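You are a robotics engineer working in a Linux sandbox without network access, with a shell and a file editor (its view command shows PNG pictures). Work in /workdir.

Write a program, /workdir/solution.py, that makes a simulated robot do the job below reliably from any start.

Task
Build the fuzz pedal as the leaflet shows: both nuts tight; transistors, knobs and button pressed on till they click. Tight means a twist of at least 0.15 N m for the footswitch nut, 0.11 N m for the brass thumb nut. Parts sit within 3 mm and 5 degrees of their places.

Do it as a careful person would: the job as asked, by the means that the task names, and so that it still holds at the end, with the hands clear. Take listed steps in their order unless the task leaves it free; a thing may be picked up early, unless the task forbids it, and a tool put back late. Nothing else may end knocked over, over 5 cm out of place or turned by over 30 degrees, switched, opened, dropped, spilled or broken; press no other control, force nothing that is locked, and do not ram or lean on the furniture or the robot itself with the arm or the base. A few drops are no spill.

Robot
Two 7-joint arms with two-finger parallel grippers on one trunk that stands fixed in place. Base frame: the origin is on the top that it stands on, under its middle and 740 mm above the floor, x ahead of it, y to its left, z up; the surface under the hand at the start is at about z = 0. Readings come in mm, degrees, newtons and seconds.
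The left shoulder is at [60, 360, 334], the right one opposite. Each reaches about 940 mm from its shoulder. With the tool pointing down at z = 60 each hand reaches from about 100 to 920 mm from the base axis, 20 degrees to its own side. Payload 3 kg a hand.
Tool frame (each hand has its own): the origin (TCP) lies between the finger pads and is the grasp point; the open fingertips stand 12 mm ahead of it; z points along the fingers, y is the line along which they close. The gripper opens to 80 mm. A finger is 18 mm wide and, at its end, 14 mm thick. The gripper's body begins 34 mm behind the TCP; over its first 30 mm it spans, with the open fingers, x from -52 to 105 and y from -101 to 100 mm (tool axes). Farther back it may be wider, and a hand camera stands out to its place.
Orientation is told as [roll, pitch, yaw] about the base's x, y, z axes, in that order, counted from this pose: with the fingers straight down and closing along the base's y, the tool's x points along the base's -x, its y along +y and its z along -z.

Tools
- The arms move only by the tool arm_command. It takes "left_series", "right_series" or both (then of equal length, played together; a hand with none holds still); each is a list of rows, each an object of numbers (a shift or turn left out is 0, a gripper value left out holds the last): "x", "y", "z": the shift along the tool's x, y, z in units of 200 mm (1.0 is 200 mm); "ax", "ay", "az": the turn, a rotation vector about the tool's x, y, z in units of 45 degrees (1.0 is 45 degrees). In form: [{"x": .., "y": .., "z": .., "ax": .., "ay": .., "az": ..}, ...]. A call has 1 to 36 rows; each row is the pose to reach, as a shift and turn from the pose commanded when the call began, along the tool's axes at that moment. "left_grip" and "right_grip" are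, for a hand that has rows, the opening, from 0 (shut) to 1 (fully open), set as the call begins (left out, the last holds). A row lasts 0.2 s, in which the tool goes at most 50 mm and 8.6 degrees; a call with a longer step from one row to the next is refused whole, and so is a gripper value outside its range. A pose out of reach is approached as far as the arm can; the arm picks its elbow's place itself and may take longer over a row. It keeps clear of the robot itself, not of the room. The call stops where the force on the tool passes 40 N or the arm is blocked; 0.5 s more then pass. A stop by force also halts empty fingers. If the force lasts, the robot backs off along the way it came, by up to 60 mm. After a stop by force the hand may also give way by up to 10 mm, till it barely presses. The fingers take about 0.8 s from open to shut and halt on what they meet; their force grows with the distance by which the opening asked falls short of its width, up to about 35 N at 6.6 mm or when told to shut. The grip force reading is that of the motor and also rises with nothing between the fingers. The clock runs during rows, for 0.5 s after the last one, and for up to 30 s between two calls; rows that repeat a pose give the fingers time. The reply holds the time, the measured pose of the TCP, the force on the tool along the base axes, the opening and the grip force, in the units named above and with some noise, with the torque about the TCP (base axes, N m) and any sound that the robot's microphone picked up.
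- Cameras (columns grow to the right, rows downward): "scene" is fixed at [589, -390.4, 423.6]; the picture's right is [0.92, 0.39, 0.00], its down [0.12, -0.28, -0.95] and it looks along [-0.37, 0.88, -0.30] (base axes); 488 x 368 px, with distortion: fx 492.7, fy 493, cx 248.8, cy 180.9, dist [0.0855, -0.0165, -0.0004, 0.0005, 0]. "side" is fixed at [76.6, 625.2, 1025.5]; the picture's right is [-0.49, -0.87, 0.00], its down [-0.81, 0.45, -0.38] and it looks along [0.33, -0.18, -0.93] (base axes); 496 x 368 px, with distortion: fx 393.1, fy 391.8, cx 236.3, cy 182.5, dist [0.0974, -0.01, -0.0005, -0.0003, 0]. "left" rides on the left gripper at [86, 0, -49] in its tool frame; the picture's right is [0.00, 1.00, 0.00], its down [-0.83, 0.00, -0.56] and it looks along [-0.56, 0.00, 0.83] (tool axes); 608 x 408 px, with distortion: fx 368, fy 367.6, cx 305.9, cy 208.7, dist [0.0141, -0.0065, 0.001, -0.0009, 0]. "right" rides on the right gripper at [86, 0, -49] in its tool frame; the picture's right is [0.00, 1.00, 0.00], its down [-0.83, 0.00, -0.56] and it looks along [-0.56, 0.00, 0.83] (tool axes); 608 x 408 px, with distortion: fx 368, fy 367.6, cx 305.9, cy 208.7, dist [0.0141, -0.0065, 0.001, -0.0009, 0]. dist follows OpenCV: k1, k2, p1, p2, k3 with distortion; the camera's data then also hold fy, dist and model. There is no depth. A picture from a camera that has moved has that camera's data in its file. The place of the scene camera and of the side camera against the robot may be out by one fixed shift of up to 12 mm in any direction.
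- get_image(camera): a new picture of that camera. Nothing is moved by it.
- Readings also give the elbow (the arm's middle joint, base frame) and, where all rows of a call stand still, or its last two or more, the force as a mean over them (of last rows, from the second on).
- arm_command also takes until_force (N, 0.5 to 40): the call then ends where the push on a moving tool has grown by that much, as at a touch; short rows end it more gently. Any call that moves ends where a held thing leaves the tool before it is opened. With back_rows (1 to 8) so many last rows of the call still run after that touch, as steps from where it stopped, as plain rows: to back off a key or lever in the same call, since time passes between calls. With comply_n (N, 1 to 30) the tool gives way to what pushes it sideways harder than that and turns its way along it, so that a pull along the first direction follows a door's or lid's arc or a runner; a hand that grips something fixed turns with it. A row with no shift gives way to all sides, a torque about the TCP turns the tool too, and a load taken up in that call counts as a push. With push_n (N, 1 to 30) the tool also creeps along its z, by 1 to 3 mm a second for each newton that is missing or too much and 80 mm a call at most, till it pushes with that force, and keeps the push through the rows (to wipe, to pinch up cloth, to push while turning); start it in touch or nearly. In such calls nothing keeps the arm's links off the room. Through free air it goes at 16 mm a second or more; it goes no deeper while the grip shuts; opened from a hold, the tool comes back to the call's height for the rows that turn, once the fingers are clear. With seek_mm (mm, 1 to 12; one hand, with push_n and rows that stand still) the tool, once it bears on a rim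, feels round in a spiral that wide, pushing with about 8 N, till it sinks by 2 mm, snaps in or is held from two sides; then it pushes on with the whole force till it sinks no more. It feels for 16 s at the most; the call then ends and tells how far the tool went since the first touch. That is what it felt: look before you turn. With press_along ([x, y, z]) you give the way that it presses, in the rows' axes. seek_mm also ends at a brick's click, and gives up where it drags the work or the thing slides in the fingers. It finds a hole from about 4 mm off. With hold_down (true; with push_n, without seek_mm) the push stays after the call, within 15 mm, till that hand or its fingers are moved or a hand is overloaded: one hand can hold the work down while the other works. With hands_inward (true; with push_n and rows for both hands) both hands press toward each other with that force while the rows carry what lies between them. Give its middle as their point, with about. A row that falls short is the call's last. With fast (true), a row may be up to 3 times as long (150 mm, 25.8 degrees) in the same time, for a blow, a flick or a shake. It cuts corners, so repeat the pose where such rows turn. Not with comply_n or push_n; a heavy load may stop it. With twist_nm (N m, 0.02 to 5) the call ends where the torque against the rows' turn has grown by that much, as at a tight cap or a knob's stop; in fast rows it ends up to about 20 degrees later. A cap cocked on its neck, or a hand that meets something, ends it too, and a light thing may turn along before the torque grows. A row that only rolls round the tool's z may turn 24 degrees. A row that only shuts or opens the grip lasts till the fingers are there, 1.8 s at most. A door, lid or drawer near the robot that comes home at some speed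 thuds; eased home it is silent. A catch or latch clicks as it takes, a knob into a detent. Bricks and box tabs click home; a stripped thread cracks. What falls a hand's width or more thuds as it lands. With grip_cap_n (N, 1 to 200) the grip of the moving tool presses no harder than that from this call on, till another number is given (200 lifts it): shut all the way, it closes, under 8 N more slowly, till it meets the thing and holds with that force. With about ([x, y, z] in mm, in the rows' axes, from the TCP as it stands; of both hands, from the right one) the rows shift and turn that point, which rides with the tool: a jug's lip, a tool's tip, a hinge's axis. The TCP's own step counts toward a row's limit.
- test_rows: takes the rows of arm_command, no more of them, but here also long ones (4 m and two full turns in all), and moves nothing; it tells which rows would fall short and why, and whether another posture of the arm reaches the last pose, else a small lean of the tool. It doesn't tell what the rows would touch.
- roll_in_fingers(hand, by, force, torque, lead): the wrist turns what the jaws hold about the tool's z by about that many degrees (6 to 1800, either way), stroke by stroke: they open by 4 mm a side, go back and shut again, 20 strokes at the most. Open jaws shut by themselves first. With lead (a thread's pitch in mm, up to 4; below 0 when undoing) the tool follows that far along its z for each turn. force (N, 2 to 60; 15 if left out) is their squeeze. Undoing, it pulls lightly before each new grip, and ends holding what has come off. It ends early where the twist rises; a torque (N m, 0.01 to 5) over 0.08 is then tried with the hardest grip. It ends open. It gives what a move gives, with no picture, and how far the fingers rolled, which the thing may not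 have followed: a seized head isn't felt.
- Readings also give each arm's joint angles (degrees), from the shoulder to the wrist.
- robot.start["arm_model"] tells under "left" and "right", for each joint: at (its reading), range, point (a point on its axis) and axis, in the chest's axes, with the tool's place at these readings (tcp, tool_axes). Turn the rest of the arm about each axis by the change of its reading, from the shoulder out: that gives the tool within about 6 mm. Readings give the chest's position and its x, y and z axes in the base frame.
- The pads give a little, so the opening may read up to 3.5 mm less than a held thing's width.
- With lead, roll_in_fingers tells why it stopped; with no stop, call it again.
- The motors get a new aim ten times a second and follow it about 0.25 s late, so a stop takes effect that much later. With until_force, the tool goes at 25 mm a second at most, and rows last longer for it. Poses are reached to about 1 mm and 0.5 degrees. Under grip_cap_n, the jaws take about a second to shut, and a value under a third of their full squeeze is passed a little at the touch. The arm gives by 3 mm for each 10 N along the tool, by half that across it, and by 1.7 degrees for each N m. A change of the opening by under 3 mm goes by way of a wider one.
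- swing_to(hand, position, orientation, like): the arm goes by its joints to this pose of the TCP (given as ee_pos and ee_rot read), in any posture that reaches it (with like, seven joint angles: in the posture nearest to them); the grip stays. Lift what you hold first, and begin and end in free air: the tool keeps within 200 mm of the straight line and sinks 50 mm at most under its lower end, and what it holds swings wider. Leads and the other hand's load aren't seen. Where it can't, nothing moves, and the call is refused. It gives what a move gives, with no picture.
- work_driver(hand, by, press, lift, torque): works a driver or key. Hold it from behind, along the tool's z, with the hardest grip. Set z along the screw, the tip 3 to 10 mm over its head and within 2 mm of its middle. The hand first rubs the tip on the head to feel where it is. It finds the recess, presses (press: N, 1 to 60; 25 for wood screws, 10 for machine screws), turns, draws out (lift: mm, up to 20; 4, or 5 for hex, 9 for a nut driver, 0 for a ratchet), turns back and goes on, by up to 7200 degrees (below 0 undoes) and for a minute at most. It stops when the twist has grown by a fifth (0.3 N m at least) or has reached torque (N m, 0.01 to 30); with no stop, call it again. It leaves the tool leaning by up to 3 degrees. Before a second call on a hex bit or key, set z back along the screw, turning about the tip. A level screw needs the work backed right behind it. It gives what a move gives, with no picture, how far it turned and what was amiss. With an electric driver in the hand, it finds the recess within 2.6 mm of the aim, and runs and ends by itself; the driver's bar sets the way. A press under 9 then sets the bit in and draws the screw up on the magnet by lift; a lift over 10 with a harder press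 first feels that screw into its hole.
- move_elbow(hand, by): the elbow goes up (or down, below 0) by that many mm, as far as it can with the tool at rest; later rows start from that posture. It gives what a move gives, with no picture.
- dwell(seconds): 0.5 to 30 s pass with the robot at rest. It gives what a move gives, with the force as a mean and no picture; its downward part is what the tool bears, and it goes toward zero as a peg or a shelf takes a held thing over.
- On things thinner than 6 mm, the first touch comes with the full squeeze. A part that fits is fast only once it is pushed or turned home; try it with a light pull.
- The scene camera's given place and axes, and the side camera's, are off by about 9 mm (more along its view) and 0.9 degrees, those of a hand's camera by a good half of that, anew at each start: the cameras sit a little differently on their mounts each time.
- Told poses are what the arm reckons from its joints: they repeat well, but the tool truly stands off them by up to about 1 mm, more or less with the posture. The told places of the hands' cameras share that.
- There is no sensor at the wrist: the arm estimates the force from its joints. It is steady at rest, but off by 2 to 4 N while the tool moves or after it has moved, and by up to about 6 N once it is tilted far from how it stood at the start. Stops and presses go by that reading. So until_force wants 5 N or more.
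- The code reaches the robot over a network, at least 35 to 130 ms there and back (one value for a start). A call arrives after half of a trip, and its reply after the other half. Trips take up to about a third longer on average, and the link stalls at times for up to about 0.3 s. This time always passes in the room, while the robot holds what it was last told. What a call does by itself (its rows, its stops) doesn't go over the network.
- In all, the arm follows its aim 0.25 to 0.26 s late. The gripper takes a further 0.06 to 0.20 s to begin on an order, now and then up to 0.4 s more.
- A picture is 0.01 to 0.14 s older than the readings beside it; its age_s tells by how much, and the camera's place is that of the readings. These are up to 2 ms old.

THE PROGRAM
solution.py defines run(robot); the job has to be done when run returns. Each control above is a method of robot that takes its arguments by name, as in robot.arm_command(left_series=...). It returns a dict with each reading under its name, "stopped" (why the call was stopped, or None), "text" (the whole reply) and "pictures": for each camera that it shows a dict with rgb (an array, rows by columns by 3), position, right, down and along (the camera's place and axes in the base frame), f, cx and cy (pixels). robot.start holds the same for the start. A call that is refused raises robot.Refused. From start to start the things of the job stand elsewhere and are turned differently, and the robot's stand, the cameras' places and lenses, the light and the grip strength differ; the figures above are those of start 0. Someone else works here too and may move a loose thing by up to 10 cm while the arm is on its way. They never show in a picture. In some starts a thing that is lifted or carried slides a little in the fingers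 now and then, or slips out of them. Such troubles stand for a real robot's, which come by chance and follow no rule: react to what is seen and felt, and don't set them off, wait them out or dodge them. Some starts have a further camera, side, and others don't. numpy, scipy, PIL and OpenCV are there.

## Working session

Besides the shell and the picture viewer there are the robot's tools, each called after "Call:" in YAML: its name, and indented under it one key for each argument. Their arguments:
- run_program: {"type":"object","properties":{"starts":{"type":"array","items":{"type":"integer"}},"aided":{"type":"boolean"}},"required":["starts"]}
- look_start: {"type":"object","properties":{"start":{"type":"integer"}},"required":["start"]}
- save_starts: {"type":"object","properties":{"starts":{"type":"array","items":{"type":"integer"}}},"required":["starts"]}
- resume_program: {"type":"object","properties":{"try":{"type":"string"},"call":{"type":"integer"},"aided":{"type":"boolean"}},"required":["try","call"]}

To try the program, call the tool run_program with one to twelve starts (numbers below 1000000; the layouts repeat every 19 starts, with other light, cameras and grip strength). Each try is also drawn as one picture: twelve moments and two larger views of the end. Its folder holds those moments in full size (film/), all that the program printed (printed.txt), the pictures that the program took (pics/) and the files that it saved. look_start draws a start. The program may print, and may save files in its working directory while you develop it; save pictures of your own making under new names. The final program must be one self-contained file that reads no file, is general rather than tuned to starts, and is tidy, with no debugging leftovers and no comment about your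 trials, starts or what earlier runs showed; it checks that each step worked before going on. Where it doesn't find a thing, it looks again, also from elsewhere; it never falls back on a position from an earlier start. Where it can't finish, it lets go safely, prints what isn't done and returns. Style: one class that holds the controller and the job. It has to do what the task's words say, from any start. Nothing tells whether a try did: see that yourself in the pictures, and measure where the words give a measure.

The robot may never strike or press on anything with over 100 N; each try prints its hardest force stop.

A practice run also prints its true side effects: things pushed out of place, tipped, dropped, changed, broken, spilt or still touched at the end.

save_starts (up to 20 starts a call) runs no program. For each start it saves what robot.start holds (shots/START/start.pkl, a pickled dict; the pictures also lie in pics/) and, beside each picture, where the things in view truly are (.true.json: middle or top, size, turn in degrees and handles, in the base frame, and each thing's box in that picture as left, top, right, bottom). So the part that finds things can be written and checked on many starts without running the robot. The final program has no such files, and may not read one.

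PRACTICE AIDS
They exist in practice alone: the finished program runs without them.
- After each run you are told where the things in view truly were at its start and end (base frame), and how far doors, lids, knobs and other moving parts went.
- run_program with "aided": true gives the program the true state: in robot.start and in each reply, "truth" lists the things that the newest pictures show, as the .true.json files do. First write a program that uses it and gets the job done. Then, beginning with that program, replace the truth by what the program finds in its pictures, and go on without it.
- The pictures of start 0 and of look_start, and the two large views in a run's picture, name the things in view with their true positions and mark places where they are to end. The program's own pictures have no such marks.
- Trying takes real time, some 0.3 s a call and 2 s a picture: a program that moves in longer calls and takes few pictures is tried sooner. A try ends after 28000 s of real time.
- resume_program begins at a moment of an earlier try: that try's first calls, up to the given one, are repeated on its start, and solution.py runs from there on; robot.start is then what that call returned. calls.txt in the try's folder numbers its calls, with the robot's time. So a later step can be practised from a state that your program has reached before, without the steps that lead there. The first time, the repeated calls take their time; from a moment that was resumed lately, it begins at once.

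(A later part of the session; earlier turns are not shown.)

View /workdir/pics/s.png

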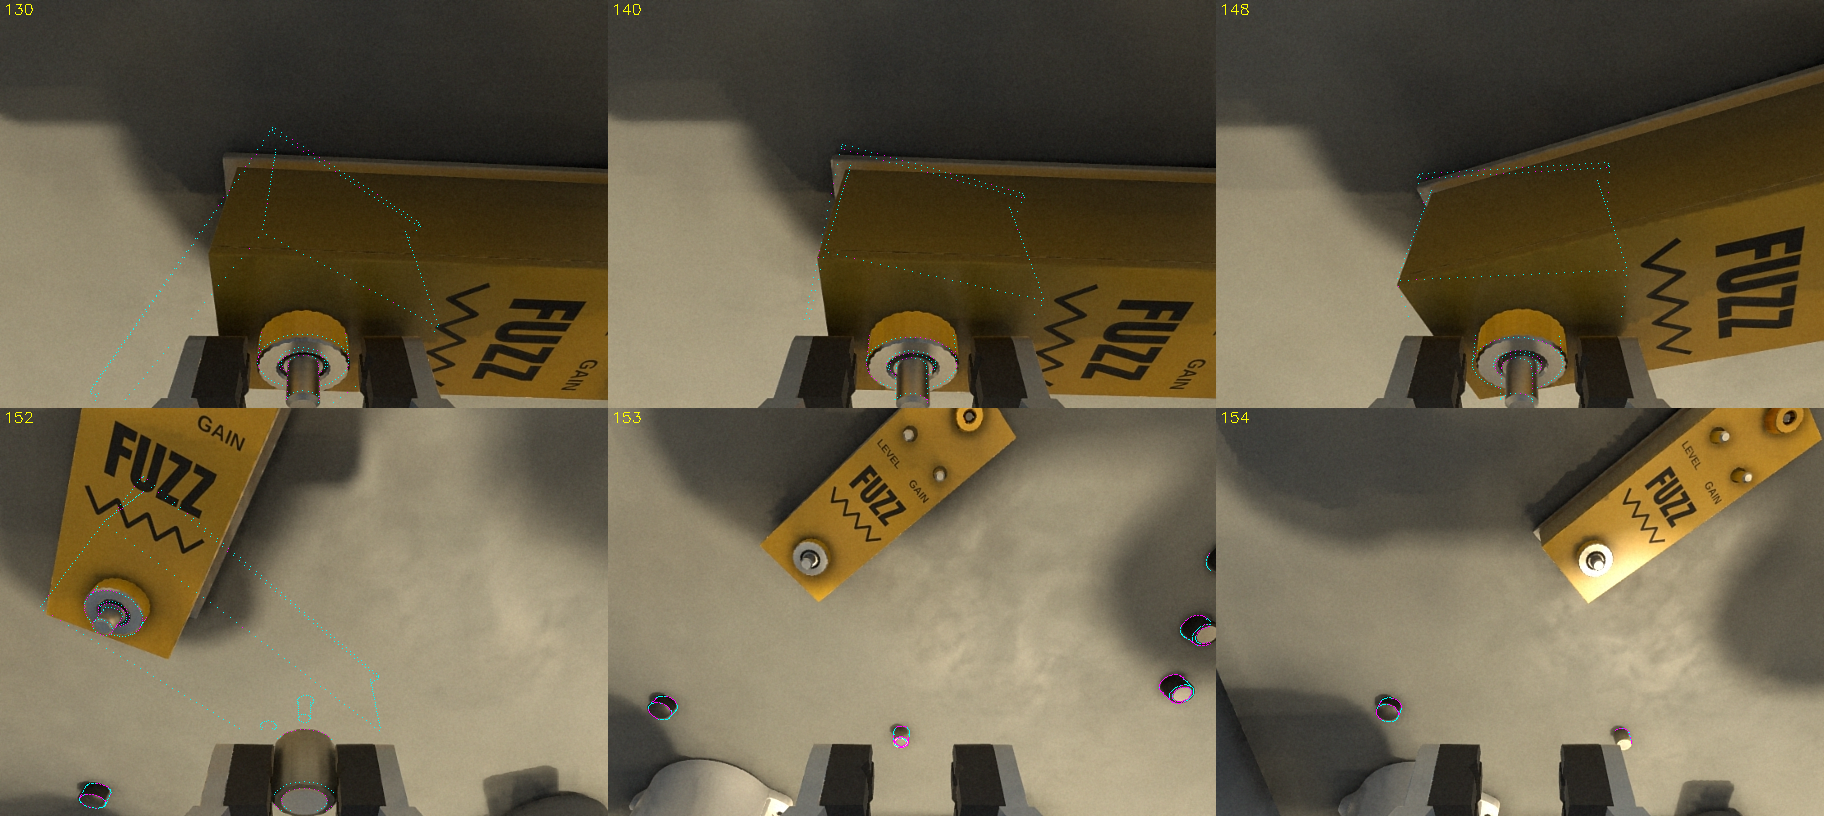

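```bash
cd /workdir && wc -l src/*.py && cat src/00_head.py src/10_init.py src/20_arm.py
```

```text
   235 src/00_head.py
    25 src/10_init.py
   378 src/20_arm.py
   228 src/30_see.py
   328 src/40_find.py
   372 src/50_handle.py
   325 src/60_job.py
  1891 total
"""Build the fuzz pedal as its leaflet shows.

Lengths are in mm, poses are 4 x 4 matrices in the base frame. A part's frame has its origin under
its middle, z up and x towards the end of the pedal that carries the tall stud.
"""
import heapq
from itertools import islice
from types import SimpleNamespace

import cv2
import numpy as np
from scipy.spatial.transform import Rotation


def box(x, y, length, width, low, high):
    return ('box', x, y, length / 2, width / 2, low, high)


def cylinder(x, y, diameter, low, high, top_diameter=None):
    return ('cylinder', x, y, diameter / 2, (top_diameter or diameter) / 2, low, high)


def rim(x, y, diameter, height):
    return ('rim', x, y, diameter / 2, diameter / 2, height, height)


def frame(x=0.0, y=0.0, z=0.0, yaw=0.0, pitch=0.0, roll=0.0):
    pose = np.eye(4)
    pose[:3, :3] = Rotation.from_euler('xyz', [roll, pitch, yaw], degrees=True).as_matrix()
    pose[:3, 3] = x, y, z
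    return pose


def nudge(vector):
    """The pose made of a shift and a rotation vector in degrees."""
    pose = np.eye(4)
    pose[:3, :3] = cv2.Rodrigues(np.radians(np.array(vector[3:], float)))[0]
    pose[:3, 3] = vector[:3]
    return pose


def offset(start, end):
    """Shift and rotation vector (degrees) from one pose to another, along the first one's axes."""
    change = inverse(start) @ end
    return np.r_[change[:3, 3], Rotation.from_matrix(change[:3, :3]).as_rotvec(degrees=True)]


def carry(pose, points):
    moved = points @ np.swapaxes(pose[..., :3, :3], -1, -2)
    return moved + (pose[:3, 3] if pose.ndim == 2 else pose[:, None, :3, 3])


def above(pose, rise):
    """The tool pose drawn back along the fingers till it is so much higher."""
    pose = np.array(pose)
    pose[..., :3, 3] += pose[..., :3, 2] * rise / np.minimum(pose[..., 2:3, 2], -0.5)
    return pose


def heading(pose):
    return np.degrees(np.arctan2(pose[1, 0], pose[0, 0]))


def length(vectors):
    return np.sqrt((np.asarray(vectors) ** 2).sum(-1))


def solid(*gaps):
    """Signed distance from a box, given the distances from its faces."""
    gaps = np.array(gaps)
    return np.sqrt((np.maximum(gaps, 0) ** 2).sum(0)) + np.minimum(gaps.max(0), 0)


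def on_side(kind):
    """The pose of a part that lies on its side, from the point under its middle, with x towards its top."""
    _, _, _, radius, top_radius, _, height = SHAPES[kind][0]
    return frame(-height / 2, 0, (radius + top_radius) / 2, pitch=90)


def upright(pose):
    return pose[2, 2] > 0.5


def among(thing, things):
    return any(thing is other for other in things)


inverse = np.linalg.inv
BOTH = (1, -1)
HANDS = ('left', 'right')
FIXED = (0, 0, 0, 0, 0, 0)
DOWN = np.diag([-1.0, 1.0, -1.0, 1.0])

# The arm's links as (offset along x, twist about x, offset along z), and balls that cover each link.
LINKS = [(0, 0, 0), (0, -90, 0), (0, 90, 316), (82.5, 90, 0), (-82.5, -90, 384), (0, 90, 0), (88, 90, 0)]
WRIST_TO_TCP = 207
BALLS = np.array(
    [(0, 0, y, z, r) for y, z, r in ((-75, 0, 60), (-30, -50, 60), (0, -120, 60), (0, -180, 60))]
    + [(1, 0, y, z, r) for y, z, r in ((0, 75, 60), (-55, 35, 60), (-120, 0, 60), (-175, 0, 60))]
    + [(2, 0, 0, -85, 58), (2, 45, 30, -40, 56), (2, 82, 58, 0, 58)]
    + [(3, 0, 0, 56, 58), (3, -45, 45, 30, 56), (3, -82, 95, 0, 60)]
    + [(4, 0, 0, -220, 60), (4, 0, 45, -170, 50), (4, 0, 82, -120, 36), (4, 0, 92, -65, 40), (4, 0, 75, 0, 56)]
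    + [(5, 0, 0, 5, 54), (5, 85, 32, 0, 52), (5, 88, -15, 0, 48), (6, 0, 0, 75, 48)]
    + [(7, 0, y, z, r) for y in (-74, -38, 0, 38, 74) for z, r in ((-62, 30), (-95, 33))]
    + [(7, 0, 64, -122, 30), (7, 0, -64, -122, 30), (7, -28, 0, -62, 30), (7, -28, 0, -92, 30)]
    + [(7, 93, 0, -72, 25), (7, 50, 0, -100, 20), (7, 0, 0, -8, 20)], float)
HAND_CORNERS = np.array([(-52, y, z) for y in (-22, 0, 22) for z in (-46, -100)] + [(93.5, 0, -48), (112, 0, -80)]
                        + [(x, y, -38) for x in (-28, 28) for y in range(-100, 101, 25)])
# Points of the hand, and how far the robot keeps each from the axis of an arm's column.
KEEP_OFF = np.array([(x, y * side, z, r) for side in BOTH for x, y, z, r in (
    (0, 78, -49, 122), (-2, 82, -96, 118), (106, 9, -70, 103), (-47, 14, -49, 103), (9, 0, -126, 154), (0, 15, 0, 85))])
OUTER_BALLS = slice(18, None)
INNER_BALLS = slice(0, 9)
PARKED = np.radians([0, -30, 0, -105, 0, 90, 0])

SHAPES = {
    'base': [box(0, 0, 180, 64, 2.5, 6), box(-62, 0, 27.8, 27.8, 6, 24.7), box(-62, 0, 21.6, 21.6, 24.7, 24.7),
             cylinder(-14, 0, 6, 6, 43), cylinder(70, 0, 6, 6, 55.8)]
    + [cylinder(x, 20 * side, 5, 6, 26) for x in (-4, 64) for side in BOTH]
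    + [box(30 + 26.6 * end, 0, 2.8, 33.6, 6, 13.7) for end in BOTH]
    + [box(30 + 20.1 * end, 15.4 * side, 15.8, 2.8, 6, 13.7) for end in BOTH for side in BOTH],
    'battery': [box(0, 0, 48.5, 26.5, 0, 17.5)],
    'board': [box(0, 0, 103, 46, 0, 1.65), rim(-41.5, 0, 7.8, 1.65), rim(42.5, 0, 7.8, 1.65)]
    + [piece for side in BOTH for piece in (
        cylinder(-17.5, 13.5 * side, 16, 1.65, 6.1), rim(-17.5, 13.5 * side, 10.45, 6.1),
        cylinder(10.5, 14.5 * side, 15.8, 1.65, 18.15), cylinder(10.5, 14.5 * side, 6, 18.15, 34.8))],
    'transistor': [cylinder(0, 0, 9.5, 0, 14.3)],
    'spacer': [cylinder(0, 0, 13, 0, 16.4), rim(0, 0, 7, 16.4)],
    'footswitch': [box(0, 0, 19.6, 19.6, 0, 27), cylinder(0, 0, 11.2, 27, 40), cylinder(0, 0, 7.7, 40, 49)],
    'cover': [box(0, 0, 172, 56, 0, 43), rim(-62, 0, 13.4, 43), rim(70, 0, 7.5, 43),
              rim(38, 14.5, 8.75, 43), rim(38, -14.5, 8.75, 43)],
    'thumb nut': [cylinder(0, 0, 15.6, 0, 10), rim(0, 0, 6.7, 10)],
    'footswitch nut': [cylinder(0, 0, 23.2, 0, 8.4), rim(0, 0, 12.6, 8.4)],
    'knob': [cylinder(0, 0, 17, 0, 14, 15), rim(0, 0, 11, 14.3)],
    'button': [cylinder(0, 0, 22, 0, 10)],
    'guitar knob': [cylinder(0, 0, 23.5, 0, 15, 22), rim(0, 0, 17.2, 15.5)],
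    'guitar switch tip': [cylinder(0, 0, 12, 0, 17.2, 6.4)],
}
# The colours of each kind of thing and where they show; the first one is where the search for it starts.
PAINT = {
    'cover': [('yellow', rim(-42, 0, 8, 43)), ('yellow', box(0, 0, 164, 49, 43, 43)), ('plain', box(0, 0, 220, 104, 22, 22))],
    'base': [('dark', rim(-62, 0, 8, 18)), ('dark', box(-62, 0, 24.5, 24.5, 24, 24)), ('dark', box(3.4, 0, 0.1, 30, 12, 12)),
             ('dark', box(56.6, 0, 0.1, 30, 12, 12)), ('not dark', box(-62, 0, 46, 54, 6, 6))],
    'board': [('green', rim(32, 0, 4, 1)), ('green', box(0, 0, 97, 40, 1, 1)), ('plain', box(0, 0, 115, 58, 0, 0)),
              ('light', rim(-17.5, 13.5, 13.2, 6)), ('light', rim(-17.5, -13.5, 13.2, 6))],
    'battery': [('green', rim(16, 0, 4, 17.5)), ('green', box(0, 0, 42, 22, 17.5, 17.5))],
    'footswitch': [('blue', rim(0, 0, 16, 14)), ('blue', box(0, 0, 17, 17, 26, 26))],
    'transistor': [('red', rim(0, 0, 4, 12))],
    'thumb nut': [('yellow', rim(0, 0, 12, 9))],
    'spacer': [('light', rim(0, 0, 10, 16.7))],
    'knob': [('light', rim(0, 0, 13.5, 14))],
    'footswitch nut': [('odd', rim(0, 0, 19, 9)), ('plain', rim(0, 0, 19, 9))],
    'button': [('dark', rim(0, 0, 17, 9)), ('dark', rim(0, 0, 7, 11))],
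    'guitar knob': [('dark', rim(0, 0, 21.5, 12))],
    'guitar switch tip': [('light', rim(0, 0, 4, 14))],
}
# Further colours that show when a thing stands alone on the table.
PAINT_ALONE = {
    'cover': [('dark', rim(-62, 0, 3, 43))],
    'base': [('plain', box(30, 0, 24, 14, 6, 6))],
    'board': [],
    'battery': [('plain', box(0, 0, 68, 46, 9, 9))],
    'footswitch': [('plain', rim(0, 0, 50, 14))],
    'transistor': [('plain', rim(0, 0, 24, 8))],
    'thumb nut': [('plain', rim(0, 0, 28, 5))],
    'spacer': [('not light', rim(0, 0, 2, 16.7)), ('not light', rim(0, 0, 24, 14))],
    'knob': [('not light', rim(0, 0, 28, 10)), ('not dark', rim(0, 0, 4, 14.7))],
    'footswitch nut': [('not light', rim(0, 0, 4, 9)), ('not odd', rim(0, 0, 42, 4))],
    'button': [('not dark', rim(0, 0, 38, 5))],
    'guitar knob': [('not dark', rim(0, 0, 9, 15)), ('not dark', rim(0, 0, 42, 7))],
    'guitar switch tip': [('not light', rim(0, 0, 20, 10))],
}
# Points that are white on the battery's label, and green when it lies the other way round.
LABEL = np.array([(x, y, 17.5) for x, y in ((-5.5, 5), (2.5, 8), (2.5, 2.3), (-1, 2.2), (-2.7, -5), (2, -6.7))])
ANY_TURN = tuple(range(0, 360, 15))
SYMMETRY = {'base': (0,), 'battery': (0,), 'board': (0,), 'cover': (0,), 'footswitch': (0, 90, 180, 270)}
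SEARCH_TURNS = {**dict.fromkeys(SYMMETRY, (-6, -3, 0, 3, 6)), 'footswitch': range(-42, 45, 7)}
# How a part is held: where (x, y), how far the fingertips stay over its foot, its width there, and the hand's turns.
HOLDS = {
    'base': [(-14, 0, 30, 6, ANY_TURN[::2])],
    'battery': [(0, 0, 4, 26.5, (0, 180))],
    'board': [(10.5, 0, 5, 44.8, (0, 180))],
    'transistor': [(0, 0, 6.5, 9.6, (0,))],
    'spacer': [(0, 0, 5, 13, (0,))],
    'footswitch': [(0, 0, 10, 19.8, (0,))],
    'cover': [(-34, 0, 20, 56, (0,)), (34, 0, 20, 56, (180,))],
    'thumb nut': [(0, 0, 2.5, 16, (0,))],
    'footswitch nut': [(0, 0, 2.5, 24, (0,))],
    'knob': [(0, 0, 3, 16.5, (0,))],
    'button': [(0, 0, 2.5, 22, (0,))],
}
# Further holds that serve to fetch a part from a tight corner, but not to fit it.
SPARE_HOLDS = {
    'base': [(-62, 0, 10, 27.8, (0, 90, 180, 270)), (70, 0, 40, 6, ANY_TURN[::2])],
    'battery': [(0, 0, 4, 48, (90, 270)), (14, 0, 4, 26.5, (0, 180)), (-14, 0, 4, 26.5, (0, 180))],
    'board': [(10.5, 14.5 * side, 20, 6, ANY_TURN[::2]) for side in BOTH],
    'transistor': [(0, 0, 2, 9.6, (0,))],
    'spacer': [(0, 0, 2, 13, (0,))],
    'footswitch': [(0, 0, 28, 11.8, (0, 22, 45, 68))],
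    'cover': [(x, 0, 20, 56, (0, 180)) for x in (0, 54, -54, 74, -74)],
}
# Leans of the hand, each with how far the part then stands ahead of the grasp point.
LEANS = [(0, 0), (-18, 0), (20, 0), (-34, 0), (40, 0), (-34, 4), (55, 4), (-34, 7), (55, 7), (58, 7), (55, 9)]
# Leans of the hand for taking a part that lies on its side and for standing it up; it rights itself by the rest.
TUMBLES = [(-34, 45), (45, -34)]
PECKS = [(0, 0), (1, 0), (-1, 0), (0, 1), (0, -1), (1.4, 1), (-1.4, -1), (1.4, -1), (-1.4, 1), (2.2, 0), (-2.2, 0)]
CALIBRATION_VIEWS = [(0, 0, (-70, -20, 200)), (0, 0, (70, -20, 200)), (60, 30, (0, 0, 200)), (120, 0, (0, -55, 170)),
                     (180, 25, (-70, -20, 210)), (180, 25, (70, -20, 210)), (240, 0, (0, 25, 220)), (300, 30, (0, -45, 190))]
HOVER = 72
ATTEMPTS = 9
WALL_GAP = 12
RAKE = 75
LARGE = ('cover', 'board', 'base')
# The leaflet's steps: part, what it goes on, its seat there, how far over the seat it is still clear, and the way.
STEPS = [SimpleNamespace(kind=kind, host=host, seat=frame(*seat), entry=entry, way=way) for kind, host, seat, entry, way in (
    ('battery', 'base', (30, 0, 6), 8, 'lay'),
    ('board', 'base', (27.5, 0, 26), 31, 'lay'),
    ('transistor', 'board', (-17.5, 13.5, 1.65), 4.5, 'press'),
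    ('transistor', 'board', (-17.5, -13.5, 1.65), 4.5, 'press'),
    ('spacer', 'base', (-14, 0, 27.65), 16.5, 'lay'),
    ('spacer', 'base', (70, 0, 27.65), 29.5, 'lay'),
    ('footswitch', 'base', (-62, 0, 18), 7, 'lay'),
    ('cover', 'base', (0, 0, 6), 62, 'lay'),
    ('thumb nut', 'cover', (70, 0, 43), 8, 'screw'),
    ('footswitch nut', 'cover', (-62, 0, 43), 20, 'screw'),
    ('knob', 'cover', (38, 14.5, 45), 11, 'press'),
    ('knob', 'cover', (38, -14.5, 45), 11, 'press'),
    ('button', 'cover', (-62, 0, 54), 9, 'press'))]
TIGHT = {'thumb nut': 0.11, 'footswitch nut': 0.15}
NUT_HEIGHT = {'thumb nut': 11.0, 'footswitch nut': 9.0}
THREAD_PITCH = 1.0
THREAD_LENGTH = 6.0
SHORT_STROKES = 48
TWIST_ERROR = 0.25
STRANGERS = ['guitar knob'] * 3 + ['guitar switch tip']
LEAFLET_LEAN = np.radians(27)
TRAVEL_FLOOR = 74


class PedalBuilder:
    """Controls both arms, finds the parts with the hand cameras and builds the pedal."""

    def __init__(self, robot):
        self.robot = robot
        self.wall = 530.0
        self.leaflet = frame(450, 600)
        self.things = [SimpleNamespace(kind=kind, pose=None, seat=None, near=None)
                       for kind in ['base'] + [step.kind for step in STEPS] + STRANGERS]
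        self.things[0].seat = np.eye(4)
        self.random, self.whim = np.random.default_rng(1), 0.0
        self.known_edges, self.fittings, self.reserved = {}, [], []
        self.todo, self.resumed = list(STEPS), None
        self.arms = [self.make_arm(hand) for hand in HANDS]

    def log(self, *words):
        print(*words)

    def trace(self, *words):
        pass

    # ---------------------------------------------------------------- kinematics

    def make_arm(self, hand):
        model = self.robot.start['arm_model'][hand]
        side = -1 if hand == 'left' else 1
        sign = np.array([side, 1, side, -1, side, -1, side])
        zero = np.array([0, 0, 0, 0, 0, 180, 45 * side])
        limits = np.sort(np.radians(np.array(model['range']) * sign[:, None] + zero[:, None]), axis=1)
        arm = SimpleNamespace(
            name=hand, sign=sign, zero=zero, low=limits[:, 0], high=limits[:, 1],
            shoulder=np.add(model['point'][0], self.robot.start['chest position']),
            flange=frame(z=WRIST_TO_TCP), calibrated=False, load=None, roadmap=None, refused=[],
            parked=PARKED + np.radians(zero) * (np.arange(7) == 6))
        arm.low[4], arm.high[4], arm.high[5] = np.radians([-135, 135, 195])
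        self.note(self.robot.start, arm)
        arm.flange = frame(z=WRIST_TO_TCP, yaw=45 * round(heading(inverse(self.links(arm, arm.q)[0, 7]) @ arm.pose) / 45))
        arm.aim, arm.camera = arm.pose, inverse(arm.pose) @ self.camera_pose(self.robot.start['pictures'][hand])
        return arm

    @staticmethod
    def links(arm, postures):
        """The frames of the seven links and of the tool, for each posture."""
        postures = np.atleast_2d(postures)
        frames = np.zeros((len(postures), 8, 4, 4))
        pose = np.eye(4)
        pose[:3, 3] = arm.shoulder
        for joint, (along, twist, up) in enumerate(LINKS):
            c, s = np.cos(postures[:, joint]), np.sin(postures[:, joint])
            ct, st = np.cos(np.radians(twist)), np.sin(np.radians(twist))
            step = np.zeros((len(postures), 4, 4))
            step[:, :3, 0] = np.c_[c, s * ct, s * st]
            step[:, :3, 1] = np.c_[-s, c * ct, c * st]
            step[:, :3, 2] = 0, -st, ct
            step[:, :, 3] = along, -st * up, ct * up, 1
            pose = frames[:, joint] = pose @ step
        frames[:, 7] = pose @ arm.flange
        return frames

    @staticmethod
    def postures(arm, poses, step=5):
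        """All postures that give the tool poses, by the last joint's angle, and the pose that each one gives."""
        last = np.arange(arm.low[6] + 0.05, arm.high[6], np.radians(step))
        index = np.repeat(np.arange(len(poses)), len(last))
< truncated lines 313-378 >
...* z, y) - 28]
        for arm in self.arms:
            ahead, aside = x - arm.shoulder[0], y - arm.shoulder[1]
            gaps.append(solid(np.hypot(ahead - np.clip(ahead, -90, 0), aside) - 73 + 0.08 * z.clip(0, 140), z - 140))
            gaps.append(solid(np.abs(ahead + 70) - 88, np.abs(aside) - 94, z - 22))
        return np.min(gaps, 0)

    def tool_gap(self, poses, load=None):
        """The least distance of the hand and its load from the room, and from the zone that the robot keeps free."""
        hand = BALLS[BALLS[:, 0] == 7]
        marks = carry(poses, KEEP_OFF[:, :3])
        gaps = self.room_gap(carry(poses, hand[:, 1:4])) - hand[:, 4]
        gaps[:, -1] += 10
        gaps = [gaps] + [length(marks[..., :2] - arm.shoulder[:2] * (1.07, 0.983)) - KEEP_OFF[:, 3] + 2 for arm in self.arms]
        if load:
            gaps.append(self.room_gap(carry(poses @ load.grip, self.cloud(load.kind, 25))) + 8)
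        return np.hstack(gaps).min(1)

    def arm_gap(self, arm, postures, beside=None):
        """The least distance of the arm from the room and the robot; the other arm is parked unless its posture is given."""
        postures = np.atleast_2d(postures)
        balls, radius = self.balls(arm, postures), BALLS[:, 4]
        other, limb = self.other(arm), (BALLS[:, 0] > 0) & (BALLS[:, 0] < 7)
        gap = (np.minimum(self.room_gap(balls[:, limb]), balls[:, limb, 2] - 25) - radius[limb]).min(1)
        folded = np.degrees(postures[:, 3] - 0.3 * postures[:, 4]) + 179
        gap = np.min([gap, self.wall - 60 - balls[:, 0, 1], 5 + 6 * folded], 0)
        for mine, theirs, sizes in ((OUTER_BALLS, balls[:, INNER_BALLS], radius[INNER_BALLS] + 8),
                                    (slice(4, None), self.balls(other, other.parked if beside is None else beside), radius + 5)):
            own = balls[:, mine]
            square = (own ** 2).sum(2)[:, :, None] + (theirs ** 2).sum(2)[:, None] - 2 * own @ theirs.transpose(0, 2, 1)
            gap = np.minimum(gap, (np.sqrt(square.clip(0)) - radius[mine, None] - sizes).min((1, 2)))
        return np.minimum(gap, self.tool_gap(self.links(arm, postures)[:, 7], arm.load))

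    def lowest(self, arm, poses):
        """The height of the lowest point of the hand and its load, at one or more tool poses."""
        points = self.hand_corners(arm.gap)
        if arm.load:
            points = np.vstack([points, carry(arm.load.grip, self.cloud(arm.load.kind, 25))])
        return carry(poses, points)[..., 2].min(-1)

    def cloud(self, kind, step=3.0):
        """Points on a part's edges and sides and, for the cover, on its top."""
        solids = SHAPES[kind] + [rim(x, y, 2 * a, z) for form, x, y, a, _, low, high in SHAPES[kind] if form == 'cylinder'
                                 for z in np.arange(low + 2 * step, high, 2 * step)]
        if kind == 'cover':
            solids.append(box(0, 0, 140, 20, 43, 43))
        return self.edges(solids, step)[:, :3]

    @staticmethod
    def hand_corners(opening):
        return np.vstack([HAND_CORNERS] + [(x, side * (opening / 2 + 14), 12) for x in (-9, 9) for side in BOTH])

    def hand_gap(self, poses, opening, things):
        """For each tool pose, how near the hand is to the things; below zero if it meets the table."""
        poses, half = np.asarray(poses), opening / 2
        gaps = np.where(carry(poses, self.hand_corners(opening))[..., 2].min(1) > 0.8, 100.0, -1.0)
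        for thing in things:
            near = (length(thing.pose[:3, 3] - poses[:, :3, 3]) < 300) & (gaps > 0)
            points = carry(thing.pose, self.cloud(thing.kind))
            x, y, z = np.moveaxis((points - poses[near, None, :3, 3]) @ poses[near, :3, :3], -1, 0)
            y = np.abs(y)
            parts = [solid(np.abs(x) - 9, np.abs(y - half - 7) - 7, z - 12), solid(np.abs(x) - 32, y - 102, z + 34),
                     solid(np.abs(x) - 11, np.abs(y - half - 15) - 11, z + 10), solid(np.abs(x - 26) - 78, y - 22, z + 46),
                     solid(np.hypot(x, y) - 58, z + 110)]
            gaps[near] = np.minimum(gaps[near], np.min(parts, (0, 2)))
        return gaps

    def other(self, arm):
        return self.arms[arm is self.arms[0]]

    @staticmethod
    def idle(arm):
        return np.abs(arm.q - arm.parked).max() < 0.3

    # ---------------------------------------------------------------- moving

    @staticmethod
    def note(reply, arm):
        roll, pitch, yaw = reply[arm.name + '_ee_rot']
        arm.pose = frame(*reply[arm.name + '_ee_pos'], yaw, pitch, roll) @ DOWN
        arm.q = np.radians(np.array(reply[arm.name + '_joint angles']) * arm.sign + arm.zero)
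        arm.gap = reply[arm.name + '_finger_gap']
        arm.force = np.array(reply[arm.name + '_force'])
        arm.twist = reply[arm.name + '_wrist_torque'][2]

    def call(self, control, **arguments):
        reply = getattr(self.robot, control)(**arguments)
        for arm in self.arms:
            self.note(reply, arm)
        return reply

    def foresee(self, arm, changes):
        """A setback if the arm, which picks its own posture on a straight move, would then touch something."""
        postures = [arm.q]
        for change in changes:
            postures.append(self.follow(arm, postures[-1], arm.aim @ nudge(change))[0][0])
        gaps = self.arm_gap(arm, postures, self.other(arm).q)
        if gaps.min() < min(-10, gaps[0] - 3):
            self.trace('foreseen', gaps, np.degrees(arm.q).round())
            arm.refused.append(arm.q)
            raise RuntimeError('the arm has no room for a move')

    def send(self, arm, changes, opening=None, **options):
        """Play rows of shifts and turns; the reply tells whether they were stopped."""
        self.foresee(arm, changes)
        options[arm.name + '_series'] = [dict(zip(('x', 'y', 'z', 'ax', 'ay', 'az'), row.tolist()))
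                                         for row in np.array(changes) / np.repeat([200, 45], 3)]
        if opening is not None:
            options[arm.name + '_grip'] = float(np.clip(opening / 80, 0, 1))
        reply = self.call('arm_command', **options)
        arm.aim = arm.pose if reply['stopped'] or 'out of reach' in reply['text'] else arm.aim @ nudge(changes[-1])
        self.check_load(arm, reply)
        if reply['stopped'] and not options.keys() & {'until_force', 'twist_nm'}:
            raise RuntimeError('the hand was stopped on its way')
        return reply

    def check_load(self, arm, reply):
        if arm.load and (arm.gap < arm.load.width - 3 or 'left the tool' in str(reply['stopped'])):
            thing, arm.load = arm.load, None
            self.lose(thing, arm.pose[:3, 3])
            raise RuntimeError(f'the {thing.kind} slipped out of the fingers')

    def move(self, arm, *poses, step=35.0, opening=None, **options):
        """Take the tool straight to one pose after the other."""
        rows = [np.zeros(6)]
        for pose in poses:
            leg = offset(arm.aim, pose) - rows[-1]
            count = int(np.clip(np.ceil(max(length(leg[:3]) / step, length(leg[3:]) / 7)), 1, 36 // len(poses)))
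            rows += list(rows[-1] + np.linspace(0, 1, count + 1)[1:, None] * leg)
        return self.send(arm, rows[1:] or rows, opening, **options)

    def roll(self, arm, angle, opening=None, push=0.0, step=23.0, **options):
        """Set the fingers, then roll the tool about its own axis, pushed so much farther along it."""
        angles = np.linspace(0, angle, int(abs(angle) / step) + 2)
        rows = [FIXED] + [(0, 0, push * (1 + abs(turned) / 600), 0, 0, turned) for turned in angles]
        return self.send(arm, rows, opening, **options)

    def settle(self, arm, pose):
        """Go to a pose in free air and take out what the arm is then still off by."""
        reply = self.move(arm, pose)
        for _ in range(2):
            error = offset(arm.pose, pose)
            if reply['stopped'] or length(error[:2]) < 0.6 and abs(error[2]) < 1.5 and length(error[3:]) < 0.5:
                break
            reply = self.move(arm, arm.aim @ nudge(error))
        return reply

    @staticmethod
    def allowed(arm, postures):
        """Which postures are not like one to which the robot refused to swing."""
        return np.all([np.abs(postures - old).max(1) > 0.35 for old in arm.refused] + [np.ones(len(postures))], 0)

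    def route(self, arm, goal):
        """Postures by which the arm can swing to the goal, clear of everything, or None."""
        def gaps(postures):
            heights = self.lowest(arm, self.links(arm, postures)[:, 7])
            return np.minimum(self.arm_gap(arm, postures, self.other(arm).q), heights - TRAVEL_FLOOR + 20)

        ends = np.array([arm.q, goal])
        margin = min(20.0, gaps(ends).min() - 2)
        if arm.roadmap is None:
            random = np.random.default_rng(0)
            side = np.sign(arm.shoulder[1])
            poses = [frame(x, y * side, z, yaw) @ DOWN for x, y, z, yaw in
                     random.uniform([150, -100, 200, -180], [560, 480, 620, 180], (400, 4))]
            arm.roadmap = random.permutation(self.postures(arm, poses, 25)[0])[:900]
        tools = self.links(arm, ends)[:, 7]
        nodes = [arm.parked[None], arm.roadmap]
        for shift in ((0, 0, 30), (0, 0, 60), (0, 0, 130), (60, 0, 100), (-50, 0, 100), (60, -60, 100), (60, 60, 100)):
            lifted, reached = self.follow(arm, ends, frame(*shift) @ tools)
            nodes.append(lifted[reached])
        nodes = np.vstack(nodes)
        nodes = np.vstack([ends, nodes[(gaps(nodes) > 25) & self.allowed(arm, nodes)]])
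        weights = np.array([1.5, 1.5, 1.5, 1.2, 1, 1, 0.5])
        remaining = length((nodes - goal) * weights)
        tolls = 0.3 + bool(arm.load) * (self.links(arm, nodes)[:, 7, 2, 3] - tools[:, 2, 3].max()).clip(0) / 100
        queue, parents = [(0.0, 0.0, 0, 0)], {}
        for _ in range(4000):
            if not queue:
                break
            _, cost, node, parent = heapq.heappop(queue)
            if node in parents:
                continue
            count = int(np.abs(nodes[node] - nodes[parent]).max() / 0.05) + 2
            leg = np.linspace(nodes[parent], nodes[node], count)
            near = np.minimum(length(leg - ends[0]), length(leg - ends[1]))
            if node and (gaps(leg) < np.minimum(20, margin + 30 * near)).any():
                continue
            parents[node] = parent
            if node == 1:
                path = [1]
                while path[0]:
                    path.insert(0, parents[path[0]])
                return nodes[path]
            costs = cost + length((nodes - nodes[node]) * weights) + tolls
            for after in np.r_[1, np.argsort(costs + remaining)[:30], np.argsort(costs)[:30]]:
                heapq.heappush(queue, (costs[after] + 1.5 * remaining[after], costs[after], after, node))
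        return None

    def swing(self, arm, start, end):
        """Swing along one leg of a route, in halves where need be; False if the arm did not get to its end."""
        track = self.links(arm, np.linspace(start, end, 9))[:, 7]
        bow = track[:, :3, 3] - np.linspace(track[0, :3, 3], track[-1, :3, 3], 9)
        angles = Rotation.from_matrix((track[-1] @ DOWN)[:3, :3]).as_euler('xyz', degrees=True)
        reply = None
        if length(bow).max() < 120 and track[:, 2, 3].min() > track[[0, -1], 2, 3].min() - 30:
            try:
                reply = self.call('swing_to', hand=arm.name, position=track[-1, :3, 3].tolist(),
                                  orientation=angles.tolist(), like=((np.degrees(end) - arm.zero) * arm.sign).tolist())
            except self.robot.Refused as refusal:
                self.trace('swing refused', refusal, arm, np.degrees(arm.q).round(1).tolist(), np.degrees(end).round(1).tolist())
        if reply is None:
            middle = (start + end) / 2
            return np.abs(end - start).max() > 0.3 and self.swing(arm, start, middle) and self.swing(arm, middle, end)
        there = not reply['stopped'] and length(offset(arm.pose, track[-1])[:3]) < 8
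        self.trace('swing', arm, end, there)
        arm.aim = track[-1] if there else arm.pose
        self.check_load(arm, reply)
        return there

    def travel(self, arm, goal):
        """Park the other arm and swing to a posture; False if there is no way."""
        other = self.other(arm)
        if goal is not arm.parked and not self.idle(other) and not self.travel(other, other.parked):
            return False
        for _ in range(3):
            if np.abs(arm.q - goal).max() < 0.01:
                return True
            path = self.route(arm, goal)
            if path is None:
                break
            missed = next((end for start, end in zip(path, path[1:]) if not self.swing(arm, start, end)), None)
            if missed is None:
                return True
            if (missed == goal).all():
                break
            arm.refused.append(missed)
        arm.refused.append(goal)
        return False

    def options(self, arm, poses, rise=0.0, margin=5.0, start=None):
        """The best posture for each tool pose that the arm can take and also reach from `rise` above it.

        Gives (cost, index of the pose, posture above it), cheapest first. Postures like `start` are cheaper.
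        """
        poses = np.reshape(poses, (-1, 4, 4))
        free = np.flatnonzero(self.tool_gap(poses) > margin) if len(poses) else []
        if not len(free):
            return []
        low, index = self.postures(arm, poses[free], 5 if len(free) < 40 else 10)
        if not len(low):
            return []
        index = free[index]
        slack = np.minimum(low - arm.low, arm.high - low)
        cost = (np.clip(0.45 - slack, 0, None) ** 2).sum(1) * 25 + 0.25 * (low[:, [2, 4]] ** 2).sum(1)
        cost += 8 * np.clip(low[:, 3] + 0.8, 0, None) + self.whim * self.random.random(len(poses))[index]
        cost += 0.12 * length(low - arm.q) if start is None else 0.6 * length((low - start) * (1, 1, 1, 1, 1, 1, 0.3))
        gap = np.concatenate([self.arm_gap(arm, low[first:first + 500]) for first in range(0, len(low), 500)])
        cost += ((45 - gap).clip(0) / 20) ** 2 + ((15 - gap).clip(0) / 4) ** 2
        order = np.lexsort((cost, index))
        order = order[gap[order] > margin]
        order = order[np.arange(len(order)) - np.searchsorted(index[order], index[order]) < 8]
        high, index, cost = low[order], index[order], cost[order]
        for share in (0.5, 1) if rise and len(order) else ():
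            high, reached = self.follow(arm, high, above(poses[index], rise * share))
            cost = np.where(reached & (self.arm_gap(arm, high) > margin), cost, np.inf)
        best, usable = {}, np.flatnonzero(np.isfinite(cost) & self.allowed(arm, high))
        for i in usable[np.argsort(cost[usable])]:
            best.setdefault(index[i], (cost[i], index[i], high[i]))
        return list(best.values())
```

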